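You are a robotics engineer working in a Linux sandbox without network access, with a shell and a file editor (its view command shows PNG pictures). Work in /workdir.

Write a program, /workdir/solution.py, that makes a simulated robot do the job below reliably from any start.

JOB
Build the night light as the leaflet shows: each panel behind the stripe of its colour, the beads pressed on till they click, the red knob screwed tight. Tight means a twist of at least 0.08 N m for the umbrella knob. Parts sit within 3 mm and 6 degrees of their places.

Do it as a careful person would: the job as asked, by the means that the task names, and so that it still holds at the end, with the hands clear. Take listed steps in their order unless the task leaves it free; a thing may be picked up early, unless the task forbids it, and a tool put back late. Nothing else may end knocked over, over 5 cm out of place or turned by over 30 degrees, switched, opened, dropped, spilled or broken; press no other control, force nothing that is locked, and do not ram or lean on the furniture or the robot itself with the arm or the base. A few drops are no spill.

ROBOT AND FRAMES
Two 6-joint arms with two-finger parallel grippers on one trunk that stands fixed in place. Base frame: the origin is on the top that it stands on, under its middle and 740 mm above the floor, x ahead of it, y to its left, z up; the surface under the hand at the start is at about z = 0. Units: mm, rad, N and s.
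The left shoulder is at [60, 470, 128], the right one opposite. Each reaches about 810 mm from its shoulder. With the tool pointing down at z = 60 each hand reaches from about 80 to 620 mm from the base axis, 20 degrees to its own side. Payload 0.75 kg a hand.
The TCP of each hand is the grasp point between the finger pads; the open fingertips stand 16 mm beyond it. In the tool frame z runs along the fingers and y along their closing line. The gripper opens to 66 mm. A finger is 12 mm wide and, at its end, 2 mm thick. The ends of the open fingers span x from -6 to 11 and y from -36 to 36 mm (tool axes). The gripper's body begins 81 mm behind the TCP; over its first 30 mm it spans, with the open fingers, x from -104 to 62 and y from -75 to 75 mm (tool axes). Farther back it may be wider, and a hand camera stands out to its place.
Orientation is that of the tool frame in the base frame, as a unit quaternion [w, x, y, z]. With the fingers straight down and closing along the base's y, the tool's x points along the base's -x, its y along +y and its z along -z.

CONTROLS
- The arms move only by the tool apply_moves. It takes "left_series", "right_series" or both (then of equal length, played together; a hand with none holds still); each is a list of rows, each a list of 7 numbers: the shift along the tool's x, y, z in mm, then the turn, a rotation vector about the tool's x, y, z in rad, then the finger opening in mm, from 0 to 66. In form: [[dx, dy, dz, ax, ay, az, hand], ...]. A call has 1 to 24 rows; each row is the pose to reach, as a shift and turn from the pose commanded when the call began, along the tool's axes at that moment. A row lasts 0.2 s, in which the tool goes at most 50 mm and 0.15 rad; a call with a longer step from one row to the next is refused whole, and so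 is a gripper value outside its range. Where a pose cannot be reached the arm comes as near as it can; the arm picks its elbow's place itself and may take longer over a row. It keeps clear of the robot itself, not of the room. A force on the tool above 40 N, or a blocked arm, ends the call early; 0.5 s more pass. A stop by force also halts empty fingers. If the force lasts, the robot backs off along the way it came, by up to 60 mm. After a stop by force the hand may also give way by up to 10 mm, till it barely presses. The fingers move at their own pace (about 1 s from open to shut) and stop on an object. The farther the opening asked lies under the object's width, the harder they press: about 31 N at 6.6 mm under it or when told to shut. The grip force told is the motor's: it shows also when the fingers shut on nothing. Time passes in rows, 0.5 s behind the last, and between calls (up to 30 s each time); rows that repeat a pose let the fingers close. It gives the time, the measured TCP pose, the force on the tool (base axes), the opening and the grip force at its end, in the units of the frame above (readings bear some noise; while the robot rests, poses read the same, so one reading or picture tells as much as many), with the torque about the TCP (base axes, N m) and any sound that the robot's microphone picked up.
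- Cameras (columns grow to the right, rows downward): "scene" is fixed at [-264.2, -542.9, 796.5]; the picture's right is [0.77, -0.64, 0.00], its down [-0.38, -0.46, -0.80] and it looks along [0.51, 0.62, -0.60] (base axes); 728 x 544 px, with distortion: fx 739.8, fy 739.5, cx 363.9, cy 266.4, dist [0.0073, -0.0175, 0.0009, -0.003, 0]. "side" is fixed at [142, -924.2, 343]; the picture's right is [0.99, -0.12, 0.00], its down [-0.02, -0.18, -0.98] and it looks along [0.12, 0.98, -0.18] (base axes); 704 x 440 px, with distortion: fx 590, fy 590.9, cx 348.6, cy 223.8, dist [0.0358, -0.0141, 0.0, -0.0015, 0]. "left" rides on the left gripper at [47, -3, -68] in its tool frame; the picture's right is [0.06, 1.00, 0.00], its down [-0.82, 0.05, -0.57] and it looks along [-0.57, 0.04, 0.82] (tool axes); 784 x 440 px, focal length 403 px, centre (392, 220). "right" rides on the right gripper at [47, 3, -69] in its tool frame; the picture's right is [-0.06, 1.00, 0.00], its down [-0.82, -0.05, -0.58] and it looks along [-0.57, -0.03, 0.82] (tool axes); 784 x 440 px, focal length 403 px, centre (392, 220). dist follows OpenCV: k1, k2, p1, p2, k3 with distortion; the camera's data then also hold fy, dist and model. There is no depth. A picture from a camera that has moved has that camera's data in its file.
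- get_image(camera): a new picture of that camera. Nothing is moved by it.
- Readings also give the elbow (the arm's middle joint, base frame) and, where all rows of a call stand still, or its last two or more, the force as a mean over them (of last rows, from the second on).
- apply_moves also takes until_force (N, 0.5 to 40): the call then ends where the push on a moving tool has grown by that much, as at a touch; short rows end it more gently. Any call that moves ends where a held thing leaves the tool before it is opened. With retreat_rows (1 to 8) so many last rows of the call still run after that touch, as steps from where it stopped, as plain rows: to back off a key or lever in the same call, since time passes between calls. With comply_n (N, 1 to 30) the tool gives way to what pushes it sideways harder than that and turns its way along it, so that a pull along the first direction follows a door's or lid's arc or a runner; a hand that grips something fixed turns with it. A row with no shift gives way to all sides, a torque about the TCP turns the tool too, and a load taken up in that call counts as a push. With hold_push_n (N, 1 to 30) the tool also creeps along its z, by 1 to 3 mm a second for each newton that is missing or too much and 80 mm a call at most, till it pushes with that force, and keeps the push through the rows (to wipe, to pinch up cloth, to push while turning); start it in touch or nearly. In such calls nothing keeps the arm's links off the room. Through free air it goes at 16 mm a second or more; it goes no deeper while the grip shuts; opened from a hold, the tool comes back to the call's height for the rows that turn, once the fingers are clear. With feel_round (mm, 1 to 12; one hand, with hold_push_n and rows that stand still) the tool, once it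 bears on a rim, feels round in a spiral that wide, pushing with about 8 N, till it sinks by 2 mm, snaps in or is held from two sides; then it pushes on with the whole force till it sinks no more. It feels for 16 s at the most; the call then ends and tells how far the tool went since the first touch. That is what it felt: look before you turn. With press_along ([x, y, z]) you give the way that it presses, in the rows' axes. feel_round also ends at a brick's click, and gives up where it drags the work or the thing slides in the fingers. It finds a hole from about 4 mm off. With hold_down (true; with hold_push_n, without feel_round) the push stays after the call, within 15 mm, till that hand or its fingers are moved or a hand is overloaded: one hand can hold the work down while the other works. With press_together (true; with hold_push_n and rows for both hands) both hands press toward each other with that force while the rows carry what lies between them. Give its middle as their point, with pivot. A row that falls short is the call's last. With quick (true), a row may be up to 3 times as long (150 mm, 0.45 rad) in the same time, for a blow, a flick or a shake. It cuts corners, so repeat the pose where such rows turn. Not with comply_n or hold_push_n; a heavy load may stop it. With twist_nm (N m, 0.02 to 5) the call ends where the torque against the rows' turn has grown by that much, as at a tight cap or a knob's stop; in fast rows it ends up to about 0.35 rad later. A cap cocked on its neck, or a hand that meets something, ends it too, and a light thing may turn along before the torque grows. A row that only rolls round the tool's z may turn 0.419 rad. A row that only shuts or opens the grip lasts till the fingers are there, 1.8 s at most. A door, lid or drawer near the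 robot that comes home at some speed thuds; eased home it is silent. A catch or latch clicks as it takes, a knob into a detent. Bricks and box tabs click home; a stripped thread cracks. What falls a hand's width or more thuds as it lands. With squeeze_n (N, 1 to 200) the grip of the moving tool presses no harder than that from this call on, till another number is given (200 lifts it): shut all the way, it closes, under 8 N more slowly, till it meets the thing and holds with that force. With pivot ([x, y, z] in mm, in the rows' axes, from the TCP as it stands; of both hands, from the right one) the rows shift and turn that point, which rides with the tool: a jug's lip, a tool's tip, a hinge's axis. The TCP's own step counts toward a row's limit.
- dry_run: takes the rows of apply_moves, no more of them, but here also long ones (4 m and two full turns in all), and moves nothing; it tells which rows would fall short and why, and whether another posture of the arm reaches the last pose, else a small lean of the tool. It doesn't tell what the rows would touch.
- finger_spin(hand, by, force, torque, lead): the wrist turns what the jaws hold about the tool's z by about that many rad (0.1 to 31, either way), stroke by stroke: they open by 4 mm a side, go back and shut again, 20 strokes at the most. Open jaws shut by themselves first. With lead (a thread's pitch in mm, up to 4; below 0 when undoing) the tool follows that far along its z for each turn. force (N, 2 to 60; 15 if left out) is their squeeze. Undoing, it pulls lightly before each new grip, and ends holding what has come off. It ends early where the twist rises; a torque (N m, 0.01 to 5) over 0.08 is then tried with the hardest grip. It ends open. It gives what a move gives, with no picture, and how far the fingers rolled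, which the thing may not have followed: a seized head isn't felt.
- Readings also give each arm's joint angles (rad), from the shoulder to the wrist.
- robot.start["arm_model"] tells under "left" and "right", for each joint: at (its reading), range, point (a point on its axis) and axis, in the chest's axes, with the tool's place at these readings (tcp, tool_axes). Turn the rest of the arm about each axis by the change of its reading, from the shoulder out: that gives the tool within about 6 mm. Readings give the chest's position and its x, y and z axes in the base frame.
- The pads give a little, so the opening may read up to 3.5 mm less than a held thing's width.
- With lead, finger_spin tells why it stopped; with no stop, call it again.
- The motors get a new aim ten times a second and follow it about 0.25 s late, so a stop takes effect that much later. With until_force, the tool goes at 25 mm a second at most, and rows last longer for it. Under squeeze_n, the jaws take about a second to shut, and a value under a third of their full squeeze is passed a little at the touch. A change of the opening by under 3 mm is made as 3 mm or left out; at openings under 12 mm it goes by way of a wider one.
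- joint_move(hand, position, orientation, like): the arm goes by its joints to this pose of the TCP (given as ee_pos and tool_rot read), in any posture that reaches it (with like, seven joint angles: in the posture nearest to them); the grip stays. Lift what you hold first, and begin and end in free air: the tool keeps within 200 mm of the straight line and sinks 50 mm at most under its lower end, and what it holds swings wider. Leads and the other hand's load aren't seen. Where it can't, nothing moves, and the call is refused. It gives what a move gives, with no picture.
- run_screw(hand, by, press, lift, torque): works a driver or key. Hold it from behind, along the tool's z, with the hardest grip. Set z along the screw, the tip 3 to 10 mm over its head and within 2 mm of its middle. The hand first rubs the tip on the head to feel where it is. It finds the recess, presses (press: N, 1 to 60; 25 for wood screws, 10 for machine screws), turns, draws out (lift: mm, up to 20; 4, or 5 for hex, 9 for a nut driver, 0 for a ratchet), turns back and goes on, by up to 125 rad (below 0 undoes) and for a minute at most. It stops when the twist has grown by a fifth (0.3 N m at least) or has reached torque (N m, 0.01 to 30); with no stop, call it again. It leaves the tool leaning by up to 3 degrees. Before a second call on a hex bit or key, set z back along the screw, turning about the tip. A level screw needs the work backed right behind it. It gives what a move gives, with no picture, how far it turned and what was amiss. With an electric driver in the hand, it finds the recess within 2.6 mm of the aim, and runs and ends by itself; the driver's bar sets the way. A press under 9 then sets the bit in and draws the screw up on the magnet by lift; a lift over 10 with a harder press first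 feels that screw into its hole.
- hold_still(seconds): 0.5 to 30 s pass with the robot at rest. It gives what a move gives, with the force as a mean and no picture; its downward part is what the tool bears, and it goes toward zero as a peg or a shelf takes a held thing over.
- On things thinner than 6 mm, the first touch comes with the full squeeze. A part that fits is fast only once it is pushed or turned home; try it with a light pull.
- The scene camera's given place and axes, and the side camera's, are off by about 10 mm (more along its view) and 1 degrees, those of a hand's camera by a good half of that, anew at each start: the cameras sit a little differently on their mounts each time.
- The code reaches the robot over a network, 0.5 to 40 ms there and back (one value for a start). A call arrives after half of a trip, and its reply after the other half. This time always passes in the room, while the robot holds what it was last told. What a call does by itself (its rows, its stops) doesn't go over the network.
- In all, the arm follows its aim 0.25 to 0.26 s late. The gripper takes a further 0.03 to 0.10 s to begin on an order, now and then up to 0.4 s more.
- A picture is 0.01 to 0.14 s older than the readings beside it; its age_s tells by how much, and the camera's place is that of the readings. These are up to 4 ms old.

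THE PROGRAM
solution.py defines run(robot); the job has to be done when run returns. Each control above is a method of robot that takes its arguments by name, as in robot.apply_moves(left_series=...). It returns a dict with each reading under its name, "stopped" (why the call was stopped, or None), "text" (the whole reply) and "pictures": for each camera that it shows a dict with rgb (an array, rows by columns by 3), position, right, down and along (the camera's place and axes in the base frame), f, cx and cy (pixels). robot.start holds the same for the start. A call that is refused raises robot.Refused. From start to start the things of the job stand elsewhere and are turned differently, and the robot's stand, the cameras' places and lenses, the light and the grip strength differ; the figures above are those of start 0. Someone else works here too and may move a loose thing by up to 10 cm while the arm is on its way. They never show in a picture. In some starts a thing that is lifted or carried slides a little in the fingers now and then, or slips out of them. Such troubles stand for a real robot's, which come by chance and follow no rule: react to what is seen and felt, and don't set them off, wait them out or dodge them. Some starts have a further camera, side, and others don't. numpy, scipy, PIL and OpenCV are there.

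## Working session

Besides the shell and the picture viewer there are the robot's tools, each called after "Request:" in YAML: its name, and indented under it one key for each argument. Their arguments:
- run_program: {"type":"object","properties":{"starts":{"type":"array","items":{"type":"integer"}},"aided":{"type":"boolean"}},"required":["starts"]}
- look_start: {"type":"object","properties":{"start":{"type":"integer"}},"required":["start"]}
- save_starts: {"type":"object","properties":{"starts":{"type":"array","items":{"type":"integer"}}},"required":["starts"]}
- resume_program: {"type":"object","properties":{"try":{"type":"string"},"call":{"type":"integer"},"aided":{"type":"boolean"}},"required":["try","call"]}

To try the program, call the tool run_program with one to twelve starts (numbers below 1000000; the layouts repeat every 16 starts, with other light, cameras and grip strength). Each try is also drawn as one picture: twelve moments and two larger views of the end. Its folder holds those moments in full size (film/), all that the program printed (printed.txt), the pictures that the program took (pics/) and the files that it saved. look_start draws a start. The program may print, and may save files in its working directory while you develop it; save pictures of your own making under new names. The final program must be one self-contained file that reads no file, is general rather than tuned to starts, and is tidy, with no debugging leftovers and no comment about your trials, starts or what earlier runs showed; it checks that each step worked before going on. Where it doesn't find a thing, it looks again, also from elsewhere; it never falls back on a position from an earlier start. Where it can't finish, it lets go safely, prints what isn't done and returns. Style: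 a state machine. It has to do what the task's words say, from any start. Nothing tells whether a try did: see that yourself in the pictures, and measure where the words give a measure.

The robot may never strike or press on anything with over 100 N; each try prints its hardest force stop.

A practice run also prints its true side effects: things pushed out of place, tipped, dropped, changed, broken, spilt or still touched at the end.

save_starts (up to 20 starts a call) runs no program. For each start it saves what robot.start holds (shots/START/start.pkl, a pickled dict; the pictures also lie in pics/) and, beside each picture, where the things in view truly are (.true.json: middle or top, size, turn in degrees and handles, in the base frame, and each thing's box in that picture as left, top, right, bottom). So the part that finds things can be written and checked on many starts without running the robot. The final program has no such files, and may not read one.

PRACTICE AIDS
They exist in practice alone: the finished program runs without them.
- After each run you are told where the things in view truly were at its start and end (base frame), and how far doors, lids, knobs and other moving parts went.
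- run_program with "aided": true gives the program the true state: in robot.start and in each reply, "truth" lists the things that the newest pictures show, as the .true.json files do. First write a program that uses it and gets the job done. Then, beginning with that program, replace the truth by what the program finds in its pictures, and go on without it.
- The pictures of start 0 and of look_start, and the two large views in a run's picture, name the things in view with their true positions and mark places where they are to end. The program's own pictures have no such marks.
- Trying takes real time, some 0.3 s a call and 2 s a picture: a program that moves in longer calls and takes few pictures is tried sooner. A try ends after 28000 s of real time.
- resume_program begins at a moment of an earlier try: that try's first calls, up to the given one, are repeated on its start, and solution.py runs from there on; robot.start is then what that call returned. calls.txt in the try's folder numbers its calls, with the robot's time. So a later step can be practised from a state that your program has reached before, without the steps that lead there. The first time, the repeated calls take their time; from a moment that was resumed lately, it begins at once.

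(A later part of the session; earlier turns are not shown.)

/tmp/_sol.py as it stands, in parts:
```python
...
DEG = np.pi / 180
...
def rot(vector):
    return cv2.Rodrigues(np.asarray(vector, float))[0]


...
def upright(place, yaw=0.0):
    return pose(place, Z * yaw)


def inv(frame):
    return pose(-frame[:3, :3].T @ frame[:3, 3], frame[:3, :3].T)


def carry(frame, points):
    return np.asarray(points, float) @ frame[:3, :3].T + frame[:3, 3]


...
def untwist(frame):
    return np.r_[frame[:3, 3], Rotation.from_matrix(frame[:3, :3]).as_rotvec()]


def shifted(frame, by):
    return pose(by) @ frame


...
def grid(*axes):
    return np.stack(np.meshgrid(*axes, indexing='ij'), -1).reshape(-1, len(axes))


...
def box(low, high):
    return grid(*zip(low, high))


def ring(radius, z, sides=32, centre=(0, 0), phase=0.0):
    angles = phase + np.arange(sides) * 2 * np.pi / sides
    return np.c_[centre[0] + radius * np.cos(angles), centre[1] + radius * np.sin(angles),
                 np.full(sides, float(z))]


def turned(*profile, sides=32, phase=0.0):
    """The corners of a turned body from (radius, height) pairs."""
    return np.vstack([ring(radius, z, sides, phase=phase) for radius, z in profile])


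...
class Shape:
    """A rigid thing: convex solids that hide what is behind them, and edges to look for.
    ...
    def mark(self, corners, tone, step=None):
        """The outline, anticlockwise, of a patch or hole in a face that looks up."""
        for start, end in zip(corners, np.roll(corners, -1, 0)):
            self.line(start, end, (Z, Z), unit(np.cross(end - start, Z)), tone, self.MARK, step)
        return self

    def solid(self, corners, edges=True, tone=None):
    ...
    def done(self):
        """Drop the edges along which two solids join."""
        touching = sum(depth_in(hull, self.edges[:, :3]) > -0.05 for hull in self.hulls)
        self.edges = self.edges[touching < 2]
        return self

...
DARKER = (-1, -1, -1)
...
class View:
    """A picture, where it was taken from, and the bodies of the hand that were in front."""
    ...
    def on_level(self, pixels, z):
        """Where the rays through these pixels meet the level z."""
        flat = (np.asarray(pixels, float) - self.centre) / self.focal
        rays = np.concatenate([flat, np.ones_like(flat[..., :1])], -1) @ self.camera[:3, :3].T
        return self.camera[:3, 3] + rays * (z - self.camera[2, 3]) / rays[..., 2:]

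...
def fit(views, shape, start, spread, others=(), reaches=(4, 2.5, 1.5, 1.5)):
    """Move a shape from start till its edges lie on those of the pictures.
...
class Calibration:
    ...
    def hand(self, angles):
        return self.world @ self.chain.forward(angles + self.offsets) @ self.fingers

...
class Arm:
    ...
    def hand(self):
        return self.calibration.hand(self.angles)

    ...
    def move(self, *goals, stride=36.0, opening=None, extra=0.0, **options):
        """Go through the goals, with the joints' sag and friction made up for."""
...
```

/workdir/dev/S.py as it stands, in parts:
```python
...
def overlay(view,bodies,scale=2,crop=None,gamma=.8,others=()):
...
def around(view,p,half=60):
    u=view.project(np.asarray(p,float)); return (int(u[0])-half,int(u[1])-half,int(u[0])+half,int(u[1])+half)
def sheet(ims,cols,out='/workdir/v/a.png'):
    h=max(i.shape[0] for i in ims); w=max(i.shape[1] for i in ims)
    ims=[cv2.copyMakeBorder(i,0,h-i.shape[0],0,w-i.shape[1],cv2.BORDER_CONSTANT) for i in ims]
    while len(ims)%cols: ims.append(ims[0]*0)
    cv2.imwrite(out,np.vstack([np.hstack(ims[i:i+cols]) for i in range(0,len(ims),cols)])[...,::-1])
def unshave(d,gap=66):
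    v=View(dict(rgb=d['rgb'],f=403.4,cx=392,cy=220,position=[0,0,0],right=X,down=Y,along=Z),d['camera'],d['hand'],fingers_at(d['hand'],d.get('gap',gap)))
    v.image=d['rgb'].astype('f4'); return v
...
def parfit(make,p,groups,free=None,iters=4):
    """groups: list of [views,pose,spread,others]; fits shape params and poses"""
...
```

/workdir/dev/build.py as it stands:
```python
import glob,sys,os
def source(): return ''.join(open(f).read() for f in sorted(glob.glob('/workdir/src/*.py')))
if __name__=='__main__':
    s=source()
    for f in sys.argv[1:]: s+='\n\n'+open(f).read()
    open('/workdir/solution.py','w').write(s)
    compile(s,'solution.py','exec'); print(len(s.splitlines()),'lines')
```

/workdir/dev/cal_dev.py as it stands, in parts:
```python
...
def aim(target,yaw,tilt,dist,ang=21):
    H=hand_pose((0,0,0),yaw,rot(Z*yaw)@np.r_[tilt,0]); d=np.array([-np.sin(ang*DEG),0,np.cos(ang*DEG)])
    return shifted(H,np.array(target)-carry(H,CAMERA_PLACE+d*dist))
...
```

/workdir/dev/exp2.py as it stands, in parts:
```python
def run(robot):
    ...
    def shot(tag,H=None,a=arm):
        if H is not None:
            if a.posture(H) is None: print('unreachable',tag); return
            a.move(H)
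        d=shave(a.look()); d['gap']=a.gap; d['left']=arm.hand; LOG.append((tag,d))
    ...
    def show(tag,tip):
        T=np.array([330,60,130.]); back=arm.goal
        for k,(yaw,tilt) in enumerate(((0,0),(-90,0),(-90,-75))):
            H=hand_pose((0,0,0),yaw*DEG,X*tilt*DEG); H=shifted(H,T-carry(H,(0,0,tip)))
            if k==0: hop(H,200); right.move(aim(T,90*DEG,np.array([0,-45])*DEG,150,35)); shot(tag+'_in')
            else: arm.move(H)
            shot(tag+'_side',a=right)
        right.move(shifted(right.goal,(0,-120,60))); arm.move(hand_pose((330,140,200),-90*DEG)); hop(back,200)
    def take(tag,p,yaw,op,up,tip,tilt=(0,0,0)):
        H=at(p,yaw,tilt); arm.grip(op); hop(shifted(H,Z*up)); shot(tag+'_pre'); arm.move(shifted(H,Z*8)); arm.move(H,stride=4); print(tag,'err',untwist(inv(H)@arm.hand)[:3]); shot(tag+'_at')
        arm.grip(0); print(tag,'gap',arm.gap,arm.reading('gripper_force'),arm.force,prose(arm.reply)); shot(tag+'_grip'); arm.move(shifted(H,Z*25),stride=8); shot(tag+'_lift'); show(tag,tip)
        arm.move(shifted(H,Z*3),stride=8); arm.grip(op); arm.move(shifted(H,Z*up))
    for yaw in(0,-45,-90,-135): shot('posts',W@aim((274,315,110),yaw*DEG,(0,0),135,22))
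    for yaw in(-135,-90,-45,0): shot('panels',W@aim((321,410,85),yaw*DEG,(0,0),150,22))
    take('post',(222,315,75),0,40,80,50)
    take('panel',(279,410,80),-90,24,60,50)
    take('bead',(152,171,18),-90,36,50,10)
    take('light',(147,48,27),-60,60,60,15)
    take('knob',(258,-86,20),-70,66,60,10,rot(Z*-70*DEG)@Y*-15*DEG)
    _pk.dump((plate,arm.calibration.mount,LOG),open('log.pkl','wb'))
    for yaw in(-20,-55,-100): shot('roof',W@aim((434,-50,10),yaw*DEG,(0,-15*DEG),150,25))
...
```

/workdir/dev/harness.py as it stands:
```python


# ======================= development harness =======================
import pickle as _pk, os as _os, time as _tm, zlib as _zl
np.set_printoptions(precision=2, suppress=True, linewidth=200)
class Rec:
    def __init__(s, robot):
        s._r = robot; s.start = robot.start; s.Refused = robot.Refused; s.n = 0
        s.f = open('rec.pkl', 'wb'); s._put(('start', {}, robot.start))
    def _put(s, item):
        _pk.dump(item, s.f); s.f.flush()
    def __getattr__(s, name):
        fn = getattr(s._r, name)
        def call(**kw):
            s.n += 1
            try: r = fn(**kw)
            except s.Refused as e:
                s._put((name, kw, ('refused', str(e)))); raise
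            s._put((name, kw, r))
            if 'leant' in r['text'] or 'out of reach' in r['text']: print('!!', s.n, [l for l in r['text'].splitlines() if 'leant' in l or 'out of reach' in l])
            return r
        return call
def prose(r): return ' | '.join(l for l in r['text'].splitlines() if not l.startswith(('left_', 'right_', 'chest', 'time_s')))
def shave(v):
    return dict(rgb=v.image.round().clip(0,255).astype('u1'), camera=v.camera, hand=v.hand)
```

```bash
cd /workdir/dev; cat > t10.py <<'E'
from S import *
plate,mount,LOG=pickle.load(open('../runs/009_start0/log.pkl','rb')); W=plate@inv(upright((300,185,18))); V=[unshave(d) for t,d in LOG]
K=W@upright((258,-86,0),-98*DEG)
ims=[overlay(V[k],[],4,around(V[k],carry(K,(0,0,15)),65)) for k in(50,48) if k==50]
log=pickle.load(open('../runs/002_start0/log.pkl','rb'))
for k,c in((10,(365,175)),(11,(402,145))):
    v=View(log[k][3]['pictures']['left']); h=65 if k==10 else 75; ims.append(overlay(v,[],4 if k==10 else 3.5,(c[0]-h,c[1]-h,c[0]+h,c[1]+h)))
for k in (37,45,34):
    ims.append(overlay(V[k],[],6,around(V[k],carry(K,(0,0,15)),43)))
sheet(ims,3)
E
python3 t10.py
```

```text
(no output)
```

View /workdir/v/a.png

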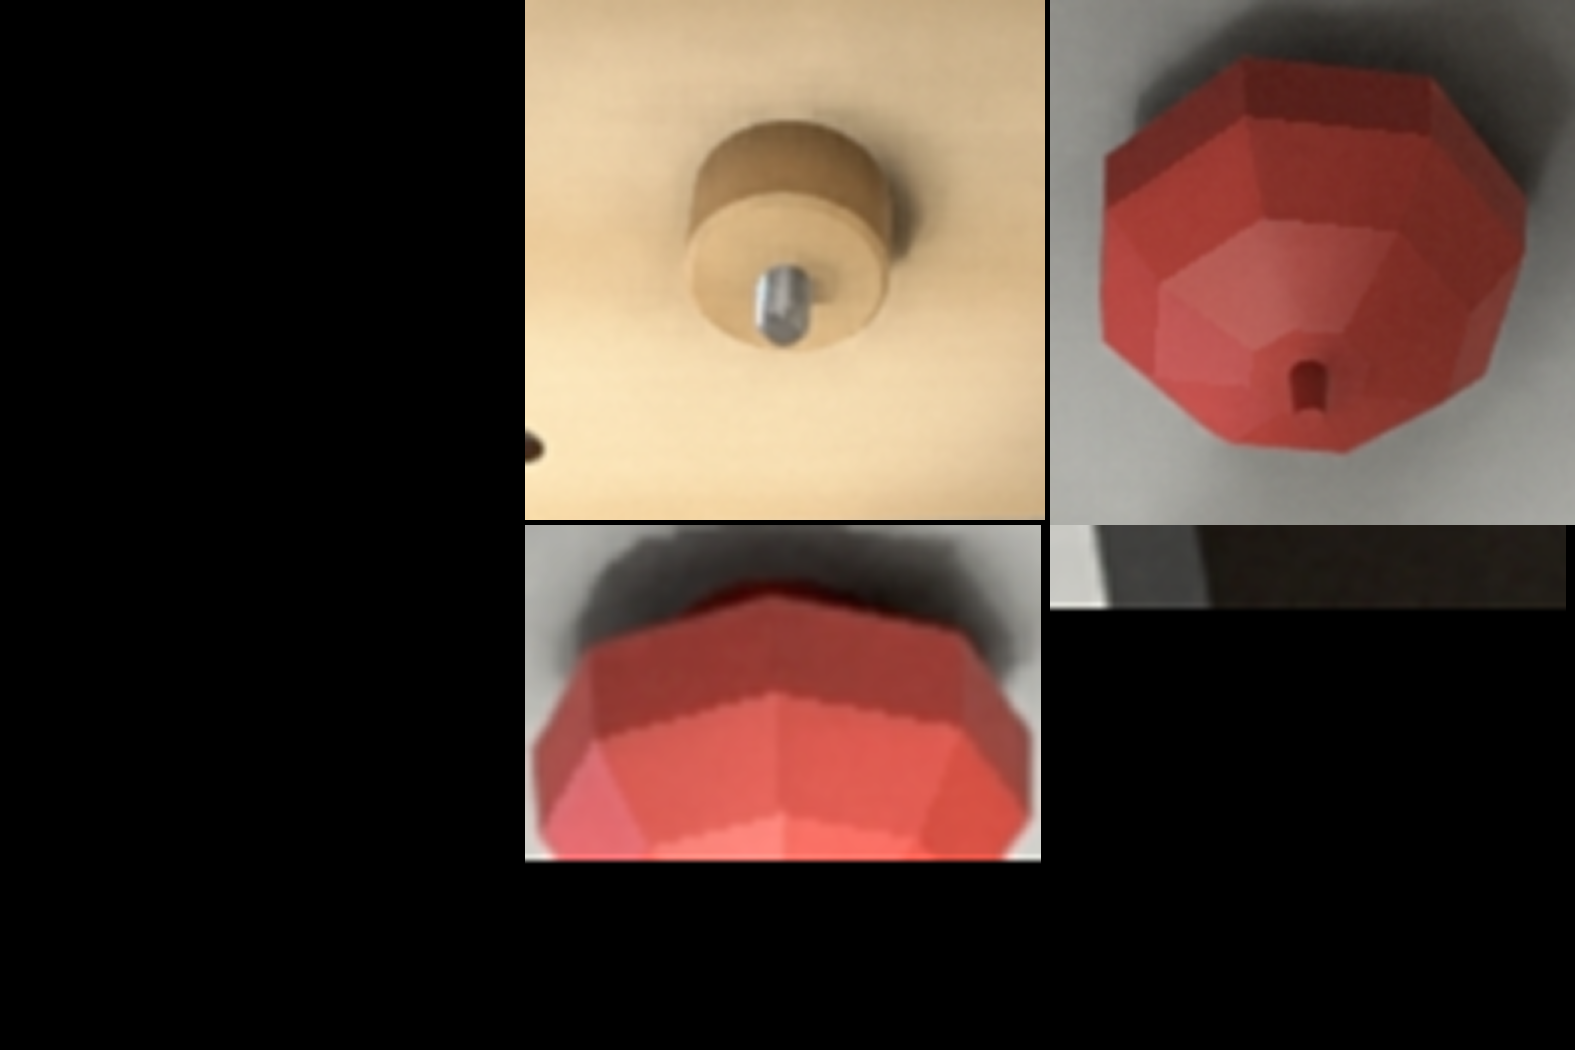

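```bash
cd /workdir; python3 - <<'E'
s=open('dev/exp2.py').read()
s=s[:s.index("    for yaw in(0,-45,-90,-135): shot('posts'")]
s=s.replace("right.move(shifted(right.goal,(0,-120,60)))","right.move(shifted(right.goal,(0,-220,60)))").replace("T=np.array([330,60,130.])","T=np.array([310,60,150.])").replace(",150,35)); shot",",170 if tag=='roof' else 150,35)); shot")
s+='''    try:
        for yaw in(-20,-60,-100,-140): shot('knob',W@aim((223,37,15),yaw*DEG,(0,-10*DEG),125,25))
        for yaw in(-20,-55,-100): shot('roof',W@aim((360,-39,10),yaw*DEG,(0,-15*DEG),160,25))
        v=[unshave_(d) for t,d in LOG if t=='knob']
        take('knob',(223,37,23),KY,66,60,10)
        take('roof',(360,-39,24),-60,44,60,10,rot(Z*-60*DEG)@Y*-10*DEG)
    finally: _pk.dump((plate,arm.calibration.mount,LOG),open('log.pkl','wb'))
'''
s=s.replace("        v=[unshave_(d) for t,d in LOG if t=='knob']\n","")
import json,glob
y=[t['yaw'] for f in glob.glob('shots/3/pics/*.true.json') for t in json.load(open(f))['things'] if 'knob' in t['name']][0]
ky=(y+22.5+60)%45-22.5-60; print(y,ky)
open('dev/exp2b.py','w').write(s.replace('KY',str(ky)))
E
python3 dev/build.py dev/harness.py dev/cal_dev.py dev/exp2b.py
```

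```text
-109.0 -64.0
854 lines
```

Request:
run_program:
  starts: [3]

```text
start 3: the program crashed; ended at 93 s after 60 calls; force stops 0; side effects: none; picture: runs/010_start3/film.png
truly, at the start (base frame, mm): battery light middle [137.0, 156.0, 21.0], turned -86.0 degrees; corner post middle [222.0, 315.0, 64.0], turned -90.0 degrees; corner post middle [274.0, 315.0, 64.0], turned -90.0 degrees; corner post middle [326.0, 315.0, 64.0], turned -90.0 degrees; corner post middle [378.0, 315.0, 64.0], turned -90.0 degrees; side panel middle [321.0, 410.0, 48.0], turned -90.0 degrees; side panel middle [237.0, 410.0, 48.0], turned -90.0 degrees; side panel middle [363.0, 410.0, 48.0], turned -90.0 degrees; side panel middle [279.0, 410.0, 48.0], turned -90.0 degrees; roof plate middle [360.0, -39.0, 15.0], turned -38.0 degrees; cap bead middle [138.0, 293.0, 9.0], turned 159.0 degrees; cap bead middle [176.0, 253.0, 9.0], turned -82.0 degrees; cap bead middle [183.0, 148.0, 9.0], turned -63.0 degrees; cap bead middle [184.0, 105.0, 9.0], turned -95.0 degrees; umbrella knob middle [223.0, 37.0, 18.0], turned -109.0 degrees; paint case middle [310.0, -445.0, 26.0], turned -90.0 degrees
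truly, at the end (base frame, mm): battery light middle [137.0, 156.0, 21.0], turned -86.0 degrees; corner post middle [222.0, 315.0, 64.0], turned -90.0 degrees; corner post middle [274.0, 315.0, 64.0], turned -90.0 degrees; corner post middle [326.0, 315.0, 64.0], turned -90.0 degrees; corner post middle [378.0, 315.0, 64.0], turned -90.0 degrees; side panel middle [321.0, 410.0, 48.0], turned -90.0 degrees; side panel middle [237.0, 410.0, 48.0], turned -90.0 degrees; side panel middle [363.0, 410.0, 48.0], turned -90.0 degrees; side panel middle [279.0, 410.0, 48.0], turned -90.0 degrees; roof plate middle [360.0, -39.0, 15.0], turned -38.0 degrees; cap bead middle [138.0, 293.0, 9.0], turned 159.0 degrees; cap bead middle [176.0, 253.0, 9.0], turned -82.0 degrees; cap bead middle [183.0, 148.0, 9.0], turned -63.0 degrees; cap bead middle [184.0, 105.0, 9.0], turned -95.0 degrees; umbrella knob middle [224.0, 37.0, 18.0], turned -109.0 degrees; night light base middle [300.0, 185.0, 9.0], turned -90.0 degrees
spot [305. 170.  18.] 0.9531938433647156 0.9796296296296296 540 [303.45 179.92  30.45]
misfit [0.96 0.82 0.84 1.21 1.29 1.12 0.67 0.97 0.68 0.68] plate [296.37 185.59  18.  ] 0.37387765810048673
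fingers 0.8521218193974249 0.5321739130434783 free [ 0.13 -0.17  0.84  0.   -0.    0.49] 0.9310344827586207
off [ 0.03 -0.24  0.09 -0.74  1.45  0.66] [-3.95 -1.67 10.03  0.02  0.1  -0.07]
knob err [ 0.   -0.39  0.04]
knob gap 44.3 24.0 [0.7 0.7 5.7] left joints allow a turn about the tool's z of: [3.142, -2.967]
Traceback (most recent call last):
  File "solution.py", line 853, in run
    take('roof',(360,-39,24),-60,44,60,10,rot(Z*-60*DEG)@Y*-10*DEG)
    ~~~~^^^^^^^^^^^^^^^^^^^^^^^^^^^^^^^^^^^^^^^^^^^^^^^^^^^^^^^^^^^
  File "solution.py", line 846, in take
    H=at(p,yaw,tilt); arm.grip(op); hop(shifted(H,Z*up)); shot(tag+'_pre'); arm.move(shifted(H,Z*8)); arm.move(H,stride=4); print(tag,'err',untwist(inv(H)@arm.hand)[:3]); shot(tag+'_at')
                                    ~~~^^^^^^^^^^^^^^^^^
  File "solution.py", line 835, in hop
    def hop(H,z=190): arm.move(shifted(arm.goal,Z*max(0,z-arm.goal[2,3])),shifted(H,Z*max(0,z-H[2,3])),H)
                      ~~~~~~~~^^^^^^^^^^^^^^^^^^^^^^^^^^^^^^^^^^^^^^^^^^^^^^^^^^^^^^^^^^^^^^^^^^^^^^^^^^^
  File "solution.py", line 742, in move
    raise Trouble('a move leads out of reach')
<run_path>.Trouble: a move leads out of reach
```

```bash
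cd /workdir/dev; cat > t11.py <<'E'
from S import *
plate,mount,LOG=pickle.load(open('../runs/010_start3/log.pkl','rb')); W=plate@inv(upright((300,185,18))); V=[unshave(d) for t,d in LOG]
print([(i,t) for i,(t,d) in enumerate(LOG)][10:])
def knob(rf=14.,z0=6.,R=24.9,z1=17.,R2=17.,z2=25.,R3=6.,z3=29.,rt=2.,z4=35.):
    s=Shape((1,-.5,-.5)).solid(turned((R,z0),(R,z1),(R2,z2),(R3,z3),sides=8,phase=PH)); s.edges[:,18]=1
    return s.solid(turned((rf,0),(rf,z0))).solid(turned((rt,z3),(rt,z4),sides=12)).done()
PH=np.pi/8; K=W@upright((223,37,0),-109*DEG); p=dict(rf=14.,z0=6.,R=24.9,z1=17.,R2=17.,z2=25.,R3=6.,z3=29.,rt=2.,z4=35.)
vs=V[10:14]+V[17:19]
for PH in(0,np.pi/8): print(PH,fit(vs,knob(**p),K,np.r_[1,1,0,0,0,.02]).share)
PH=0 if len(sys.argv)>1 else np.pi/8
g=[[vs,K,np.r_[1,1,0,0,0,.05],[]]]
for _ in range(3): p=parfit(knob,p,g,iters=4)
print(untwist(inv(W)@g[0][1])*[1,1,1,57.3,57.3,57.3])
ims=[overlay(V[k],[(knob(**p),g[0][1])],3,around(V[k],carry(K,(0,0,15)),87)) for k in(10,12)]
ims+=[overlay(V[21],[],2,(262,50,522,310))]
ims+=[overlay(V[k],[],2,(262,90,522,350)) for k,(t,d) in enumerate(LOG) if t=='knob_side']
def roof(h=60.,t=6.,rb=12.,zb=21.,rs=3.,zs=30.,rh=3.6,c=42.):
    s=Shape((1,.1,-1.1)).solid(np.vstack([ring(8,z,32,np.array(k)*(h-8)) for z in(0,t) for k in((1,1),(1,-1),(-1,1),(-1,-1))]))
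    for k in grid([-c,c],[-c,c]): s.mark(ring(rh,t,16,k),DARKER)
    return s.solid(turned((rb,t),(rb,zb)),tone=(0,0,0)).solid(turned((rs,zb),(rs,zs-1),(rs-1,zs),sides=16),tone=(-1,0,1)).done()
p=dict(h=60.,t=6.,rb=12.,zb=21.,rs=3.,zs=30.,rh=3.6,c=42.); Rf=W@upright((360,-39,0),-38*DEG); g=[[V[14:17],Rf,np.r_[1,1,0,0,0,.05],[]]]
for _ in range(2): p=parfit(roof,p,g,iters=4)
print(untwist(inv(W)@g[0][1])*[1,1,1,57.3,57.3,57.3])
ims+=[overlay(V[15],[(roof(**p),g[0][1])],6,around(V[15],carry(Rf,(0,0,18)),43)),overlay(V[15],[(roof(**p),g[0][1])],1.5,around(V[15],carry(Rf,(0,0,18)),173)),overlay(V[15],[(roof(**p),g[0][1])],6,around(V[15],carry(Rf,(-50,-50,5)),43))]
sheet(ims,3)
E
python3 t11.py
```

```text
[(10, 'knob'), (11, 'knob'), (12, 'knob'), (13, 'knob'), (14, 'roof'), (15, 'roof'), (16, 'roof'), (17, 'knob_pre'), (18, 'knob_at'), (19, 'knob_grip'), (20, 'knob_lift'), (21, 'knob_in'), (22, 'knob_side'), (23, 'knob_side'), (24, 'knob_side')]
0 0.1644295302013423
0.39269908169872414 0.11925383077948035
{'rf': '14.00+-1.00', 'z0': '6.30+-0.26', 'R': '24.72+-0.05', 'z1': '16.81+-0.14', 'R2': '16.92+-0.06', 'z2': '25.27+-0.12', 'R3': '5.96+-0.07', 'z3': '29.20+-0.14', 'rt': '1.67+-0.06', 'z4': '35.12+-0.16'} [np.float64(0.14)]
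{'rf': '14.00+-1.00', 'z0': '6.28+-0.21', 'R': '24.51+-0.05', 'z1': '16.60+-0.13', 'R2': '16.78+-0.05', 'z2': '25.66+-0.11', 'R3': '5.98+-0.06', 'z3': '29.57+-0.13', 'rt': '1.58+-0.05', 'z4': '35.45+-0.14'} [np.float64(0.16)]
{'rf': '14.00+-1.00', 'z0': '6.09+-0.23', 'R': '24.32+-0.05', 'z1': '16.52+-0.14', 'R2': '16.70+-0.05', 'z2': '25.95+-0.10', 'R3': '5.96+-0.06', 'z3': '29.85+-0.11', 'rt': '1.57+-0.05', 'z4': '35.72+-0.12'} [np.float64(0.18)]
[ 222.24   37.28   -0.      0.     -0.   -111.3 ]
{'h': '59.83+-0.04', 't': '7.98+-0.06', 'rb': '11.97+-0.04', 'zb': '21.73+-0.09', 'rs': '2.88+-0.09', 'zs': '31.62+-0.18', 'rh': '3.67+-0.05', 'c': '41.82+-0.05'} [np.float64(0.88)]
{'h': '59.82+-0.04', 't': '8.01+-0.06', 'rb': '11.97+-0.04', 'zb': '21.77+-0.09', 'rs': '2.92+-0.08', 'zs': '31.66+-0.16', 'rh': '3.67+-0.05', 'c': '41.81+-0.05'} [np.float64(0.88)]
[359.3  -39.14  -0.    -0.    -0.   -37.71]
```

View /workdir/v/a.png

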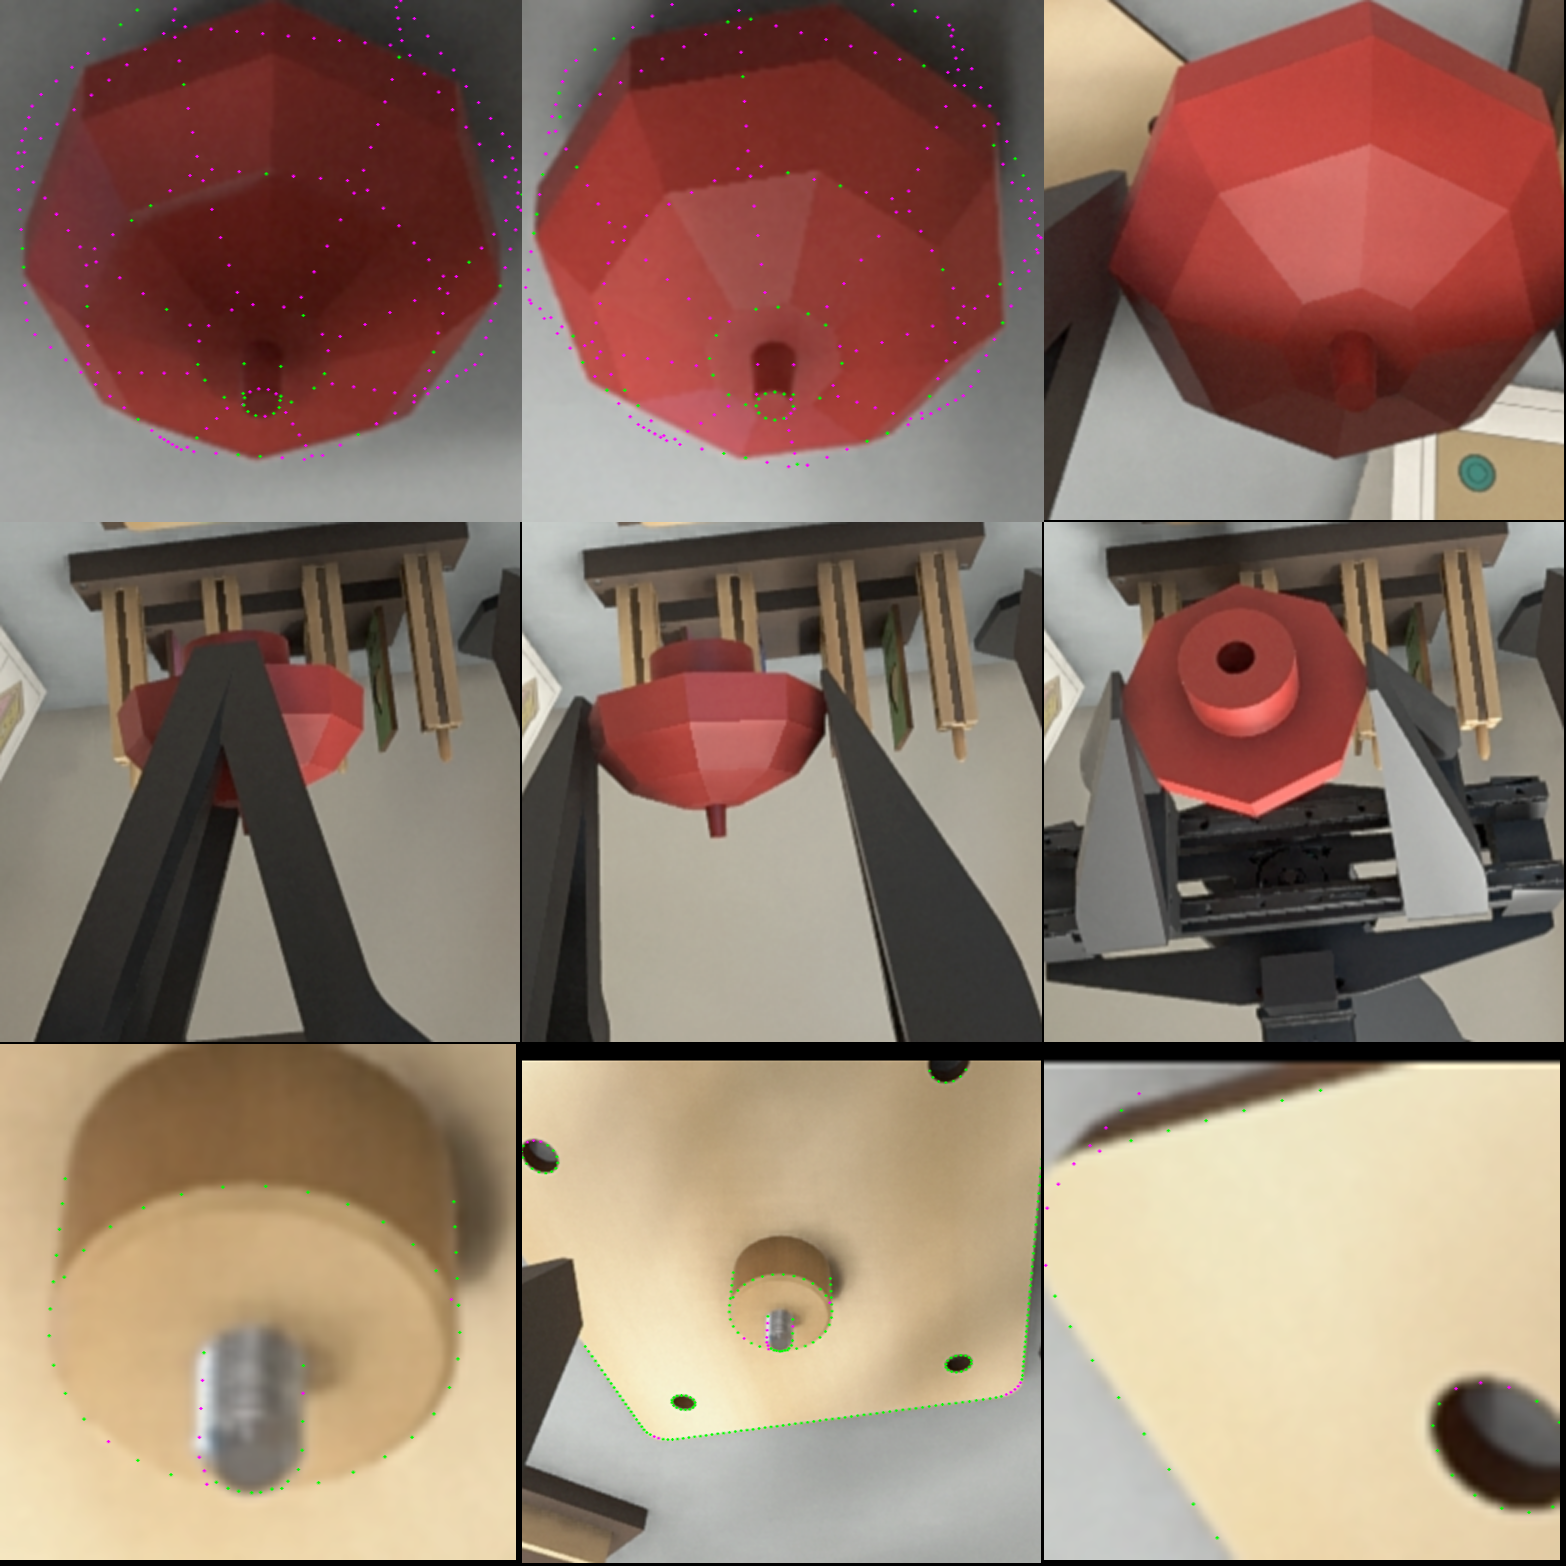

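```bash
cd /workdir/dev; cat > t11b.py <<'E'
exec(open('t11.py').read().split("PH=np.pi/8; K")[0]); PH=0
K=W@upright((223,37,0),-109*DEG); p=dict(rf=10.,z0=8.,R=23.,z1=15.,R2=16.5,z2=24.,R3=6.,z3=29.,rt=1.8,z4=35.)
vs=V[10:14]+V[17:19]
g=[[vs,K,np.r_[1,1,0,0,0,.05],[]]]
for _ in range(3): p=parfit(knob,p,g,iters=4)
print(untwist(inv(W)@g[0][1])*[1,1,1,57.3,57.3,57.3])
h=inv(V[18].hand)@g[0][1]; f=fit([V[21]],knob(**p),V[21].hand@h,np.r_[2,2,2,.05,.05,.1],reaches=(12,8,5,3,2,1.5)); print(f.share,untwist(inv(V[21].hand@h)@f.pose)*[1,1,1,57,57,57],np.sqrt(np.diag(np.linalg.inv(f.information)))*[1,1,1,57,57,57])
ims=[overlay(V[k],[(knob(**p),g[0][1])],3,around(V[k],carry(K,(0,0,15)),87)) for k in(10,12)]+[overlay(V[21],[(knob(**p),f.pose)],2,(280,50,540,310))]
sheet(ims,3)
exec("def roof"+open('t11.py').read().split("def roof")[1].split("p=dict(h=60.")[0])
p=dict(h=60.,t=6.,rb=12.,zb=20.,rs=3.,zs=30.,rh=3.6,c=42.); Rf=W@upright((360,-39,0),-38*DEG); g=[[[V[k]],Rf,np.r_[2,2,2,.01,.01,.05],[]] for k in(14,15,16)]
for _ in range(2): p=parfit(roof,p,g,['h','t','rb','zb','rs','zs','rh'],iters=4)
for G in g: print(untwist(inv(W)@G[1])*[1,1,1,57.3,57.3,57.3])
# racks
plate,mount,LOG=pickle.load(open('../runs/009_start0/log.pkl','rb')); W=plate@inv(upright((300,185,18))); V=[unshave(d) for t,d in LOG]
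def rack(x0,x1,y0,y1,z): return Shape().solid(box((x0,y0,0),(x1,y1,z)))
def pt(k,u,z): return carry(inv(W),V[k].on_level(u,z))
print('post rack',pt(21,(1104-784,4),16),pt(21,(1212-784,11),16),pt(18,(390,292),16))
print('panel rack',pt(18,(463,39),12),pt(18,(640,54),12),pt(21,(1273-784,68),12),pt(18,(427,277),12))
for p in (dict(x0=196.,x1=404.,y0=295.,y1=335.,z=16.),dict(x0=212.,x1=388.,y0=362.,y1=458.,z=12.),dict(x0=228.,x1=372.,y0=113.,y1=257.,z=10.)):
    g=[[V[:22],W,np.zeros(6),[]]]
    for _ in range(3): p=parfit(rack,p,g)
E
python3 t11b.py
```

```text
[(10, 'knob'), (11, 'knob'), (12, 'knob'), (13, 'knob'), (14, 'roof'), (15, 'roof'), (16, 'roof'), (17, 'knob_pre'), (18, 'knob_at'), (19, 'knob_grip'), (20, 'knob_lift'), (21, 'knob_in'), (22, 'knob_side'), (23, 'knob_side'), (24, 'knob_side')]
{'rf': '10.00+-1.00', 'z0': '9.79+-0.15', 'R': '22.86+-0.03', 'z1': '16.43+-0.12', 'R2': '16.12+-0.03', 'z2': '25.64+-0.06', 'R3': '6.02+-0.05', 'z3': '29.80+-0.08', 'rt': '1.61+-0.05', 'z4': '35.74+-0.11'} [np.float64(0.48)]
{'rf': '10.00+-1.00', 'z0': '10.01+-0.15', 'R': '22.86+-0.04', 'z1': '16.82+-0.13', 'R2': '16.07+-0.03', 'z2': '25.86+-0.05', 'R3': '6.02+-0.05', 'z3': '29.90+-0.08', 'rt': '1.58+-0.05', 'z4': '35.85+-0.11'} [np.float64(0.53)]
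{'rf': '10.00+-1.00', 'z0': '10.09+-0.15', 'R': '22.87+-0.04', 'z1': '17.18+-0.11', 'R2': '16.07+-0.03', 'z2': '25.88+-0.05', 'R3': '6.02+-0.05', 'z3': '29.93+-0.08', 'rt': '1.57+-0.05', 'z4': '35.87+-0.11'} [np.float64(0.54)]
[ 222.15   37.37    0.      0.      0.   -108.65]
0.7302325581395349 [-0.25 -0.    0.52  0.34  0.39  0.24] [0.06 0.06 0.06 0.14 0.12 0.1 ]
{'h': '60.12+-0.06', 't': '4.62+-0.23', 'rb': '12.03+-0.04', 'zb': '18.62+-0.24', 'rs': '2.90+-0.09', 'zs': '28.61+-0.27', 'rh': '3.73+-0.04'} [np.float64(0.98), np.float64(0.93), np.float64(0.93)]
{'h': '60.12+-0.06', 't': '4.60+-0.23', 'rb': '12.03+-0.04', 'zb': '18.59+-0.24', 'rs': '2.89+-0.09', 'zs': '28.60+-0.27', 'rh': '3.73+-0.04'} [np.float64(0.98), np.float64(0.93), np.float64(0.93)]
[359.97 -39.29   2.45   0.05  -0.19 -37.63]
[359.54 -39.44   2.77  -0.05  -0.14 -37.68]
[359.29 -39.6    2.98  -0.07  -0.09 -37.78]
post rack [198.47 295.68  16.  ] [198.12 334.51  16.  ] [397.44 338.68  16.  ]
panel rack [218.64 362.89  12.  ] [219.08 456.37  12.  ] [217.3  361.66  12.  ] [384.03 365.39  12.  ]
{'x0': '196.19+-0.10', 'x1': '403.38+-0.13', 'y0': '295.19+-0.02', 'y1': '335.12+-0.02', 'z': '16.50+-0.04'} [np.float64(0.61)]
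{'x0': '196.29+-0.10', 'x1': '402.84+-0.14', 'y0': '295.19+-0.02', 'y1': '335.13+-0.02', 'z': '16.50+-0.04'} [np.float64(0.6)]
{'x0': '196.55+-0.08', 'x1': '402.12+-0.13', 'y0': '295.19+-0.02', 'y1': '335.13+-0.02', 'z': '16.51+-0.04'} [np.float64(0.61)]
{'x0': '212.23+-0.07', 'x1': '387.23+-0.13', 'y0': '362.18+-0.04', 'y1': '457.91+-0.10', 'z': '12.44+-0.10'} [np.float64(0.23)]
{'x0': '212.44+-0.07', 'x1': '386.52+-0.11', 'y0': '362.21+-0.04', 'y1': '457.84+-0.10', 'z': '12.78+-0.09'} [np.float64(0.25)]
{'x0': '212.61+-0.06', 'x1': '386.06+-0.08', 'y0': '362.20+-0.04', 'y1': '457.93+-0.10', 'z': '12.83+-0.09'} [np.float64(0.27)]
{'x0': '227.03+-0.02', 'x1': '373.16+-0.03', 'y0': '111.93+-0.03', 'y1': '257.93+-0.02', 'z': '9.53+-0.03'} [np.float64(0.85)]
{'x0': '227.02+-0.02', 'x1': '373.18+-0.03', 'y0': '111.92+-0.03', 'y1': '257.98+-0.02', 'z': '9.50+-0.03'} [np.float64(0.86)]
{'x0': '227.02+-0.02', 'x1': '373.18+-0.03', 'y0': '111.92+-0.03', 'y1': '257.99+-0.02', 'z': '9.50+-0.03'} [np.float64(0.86)]
```

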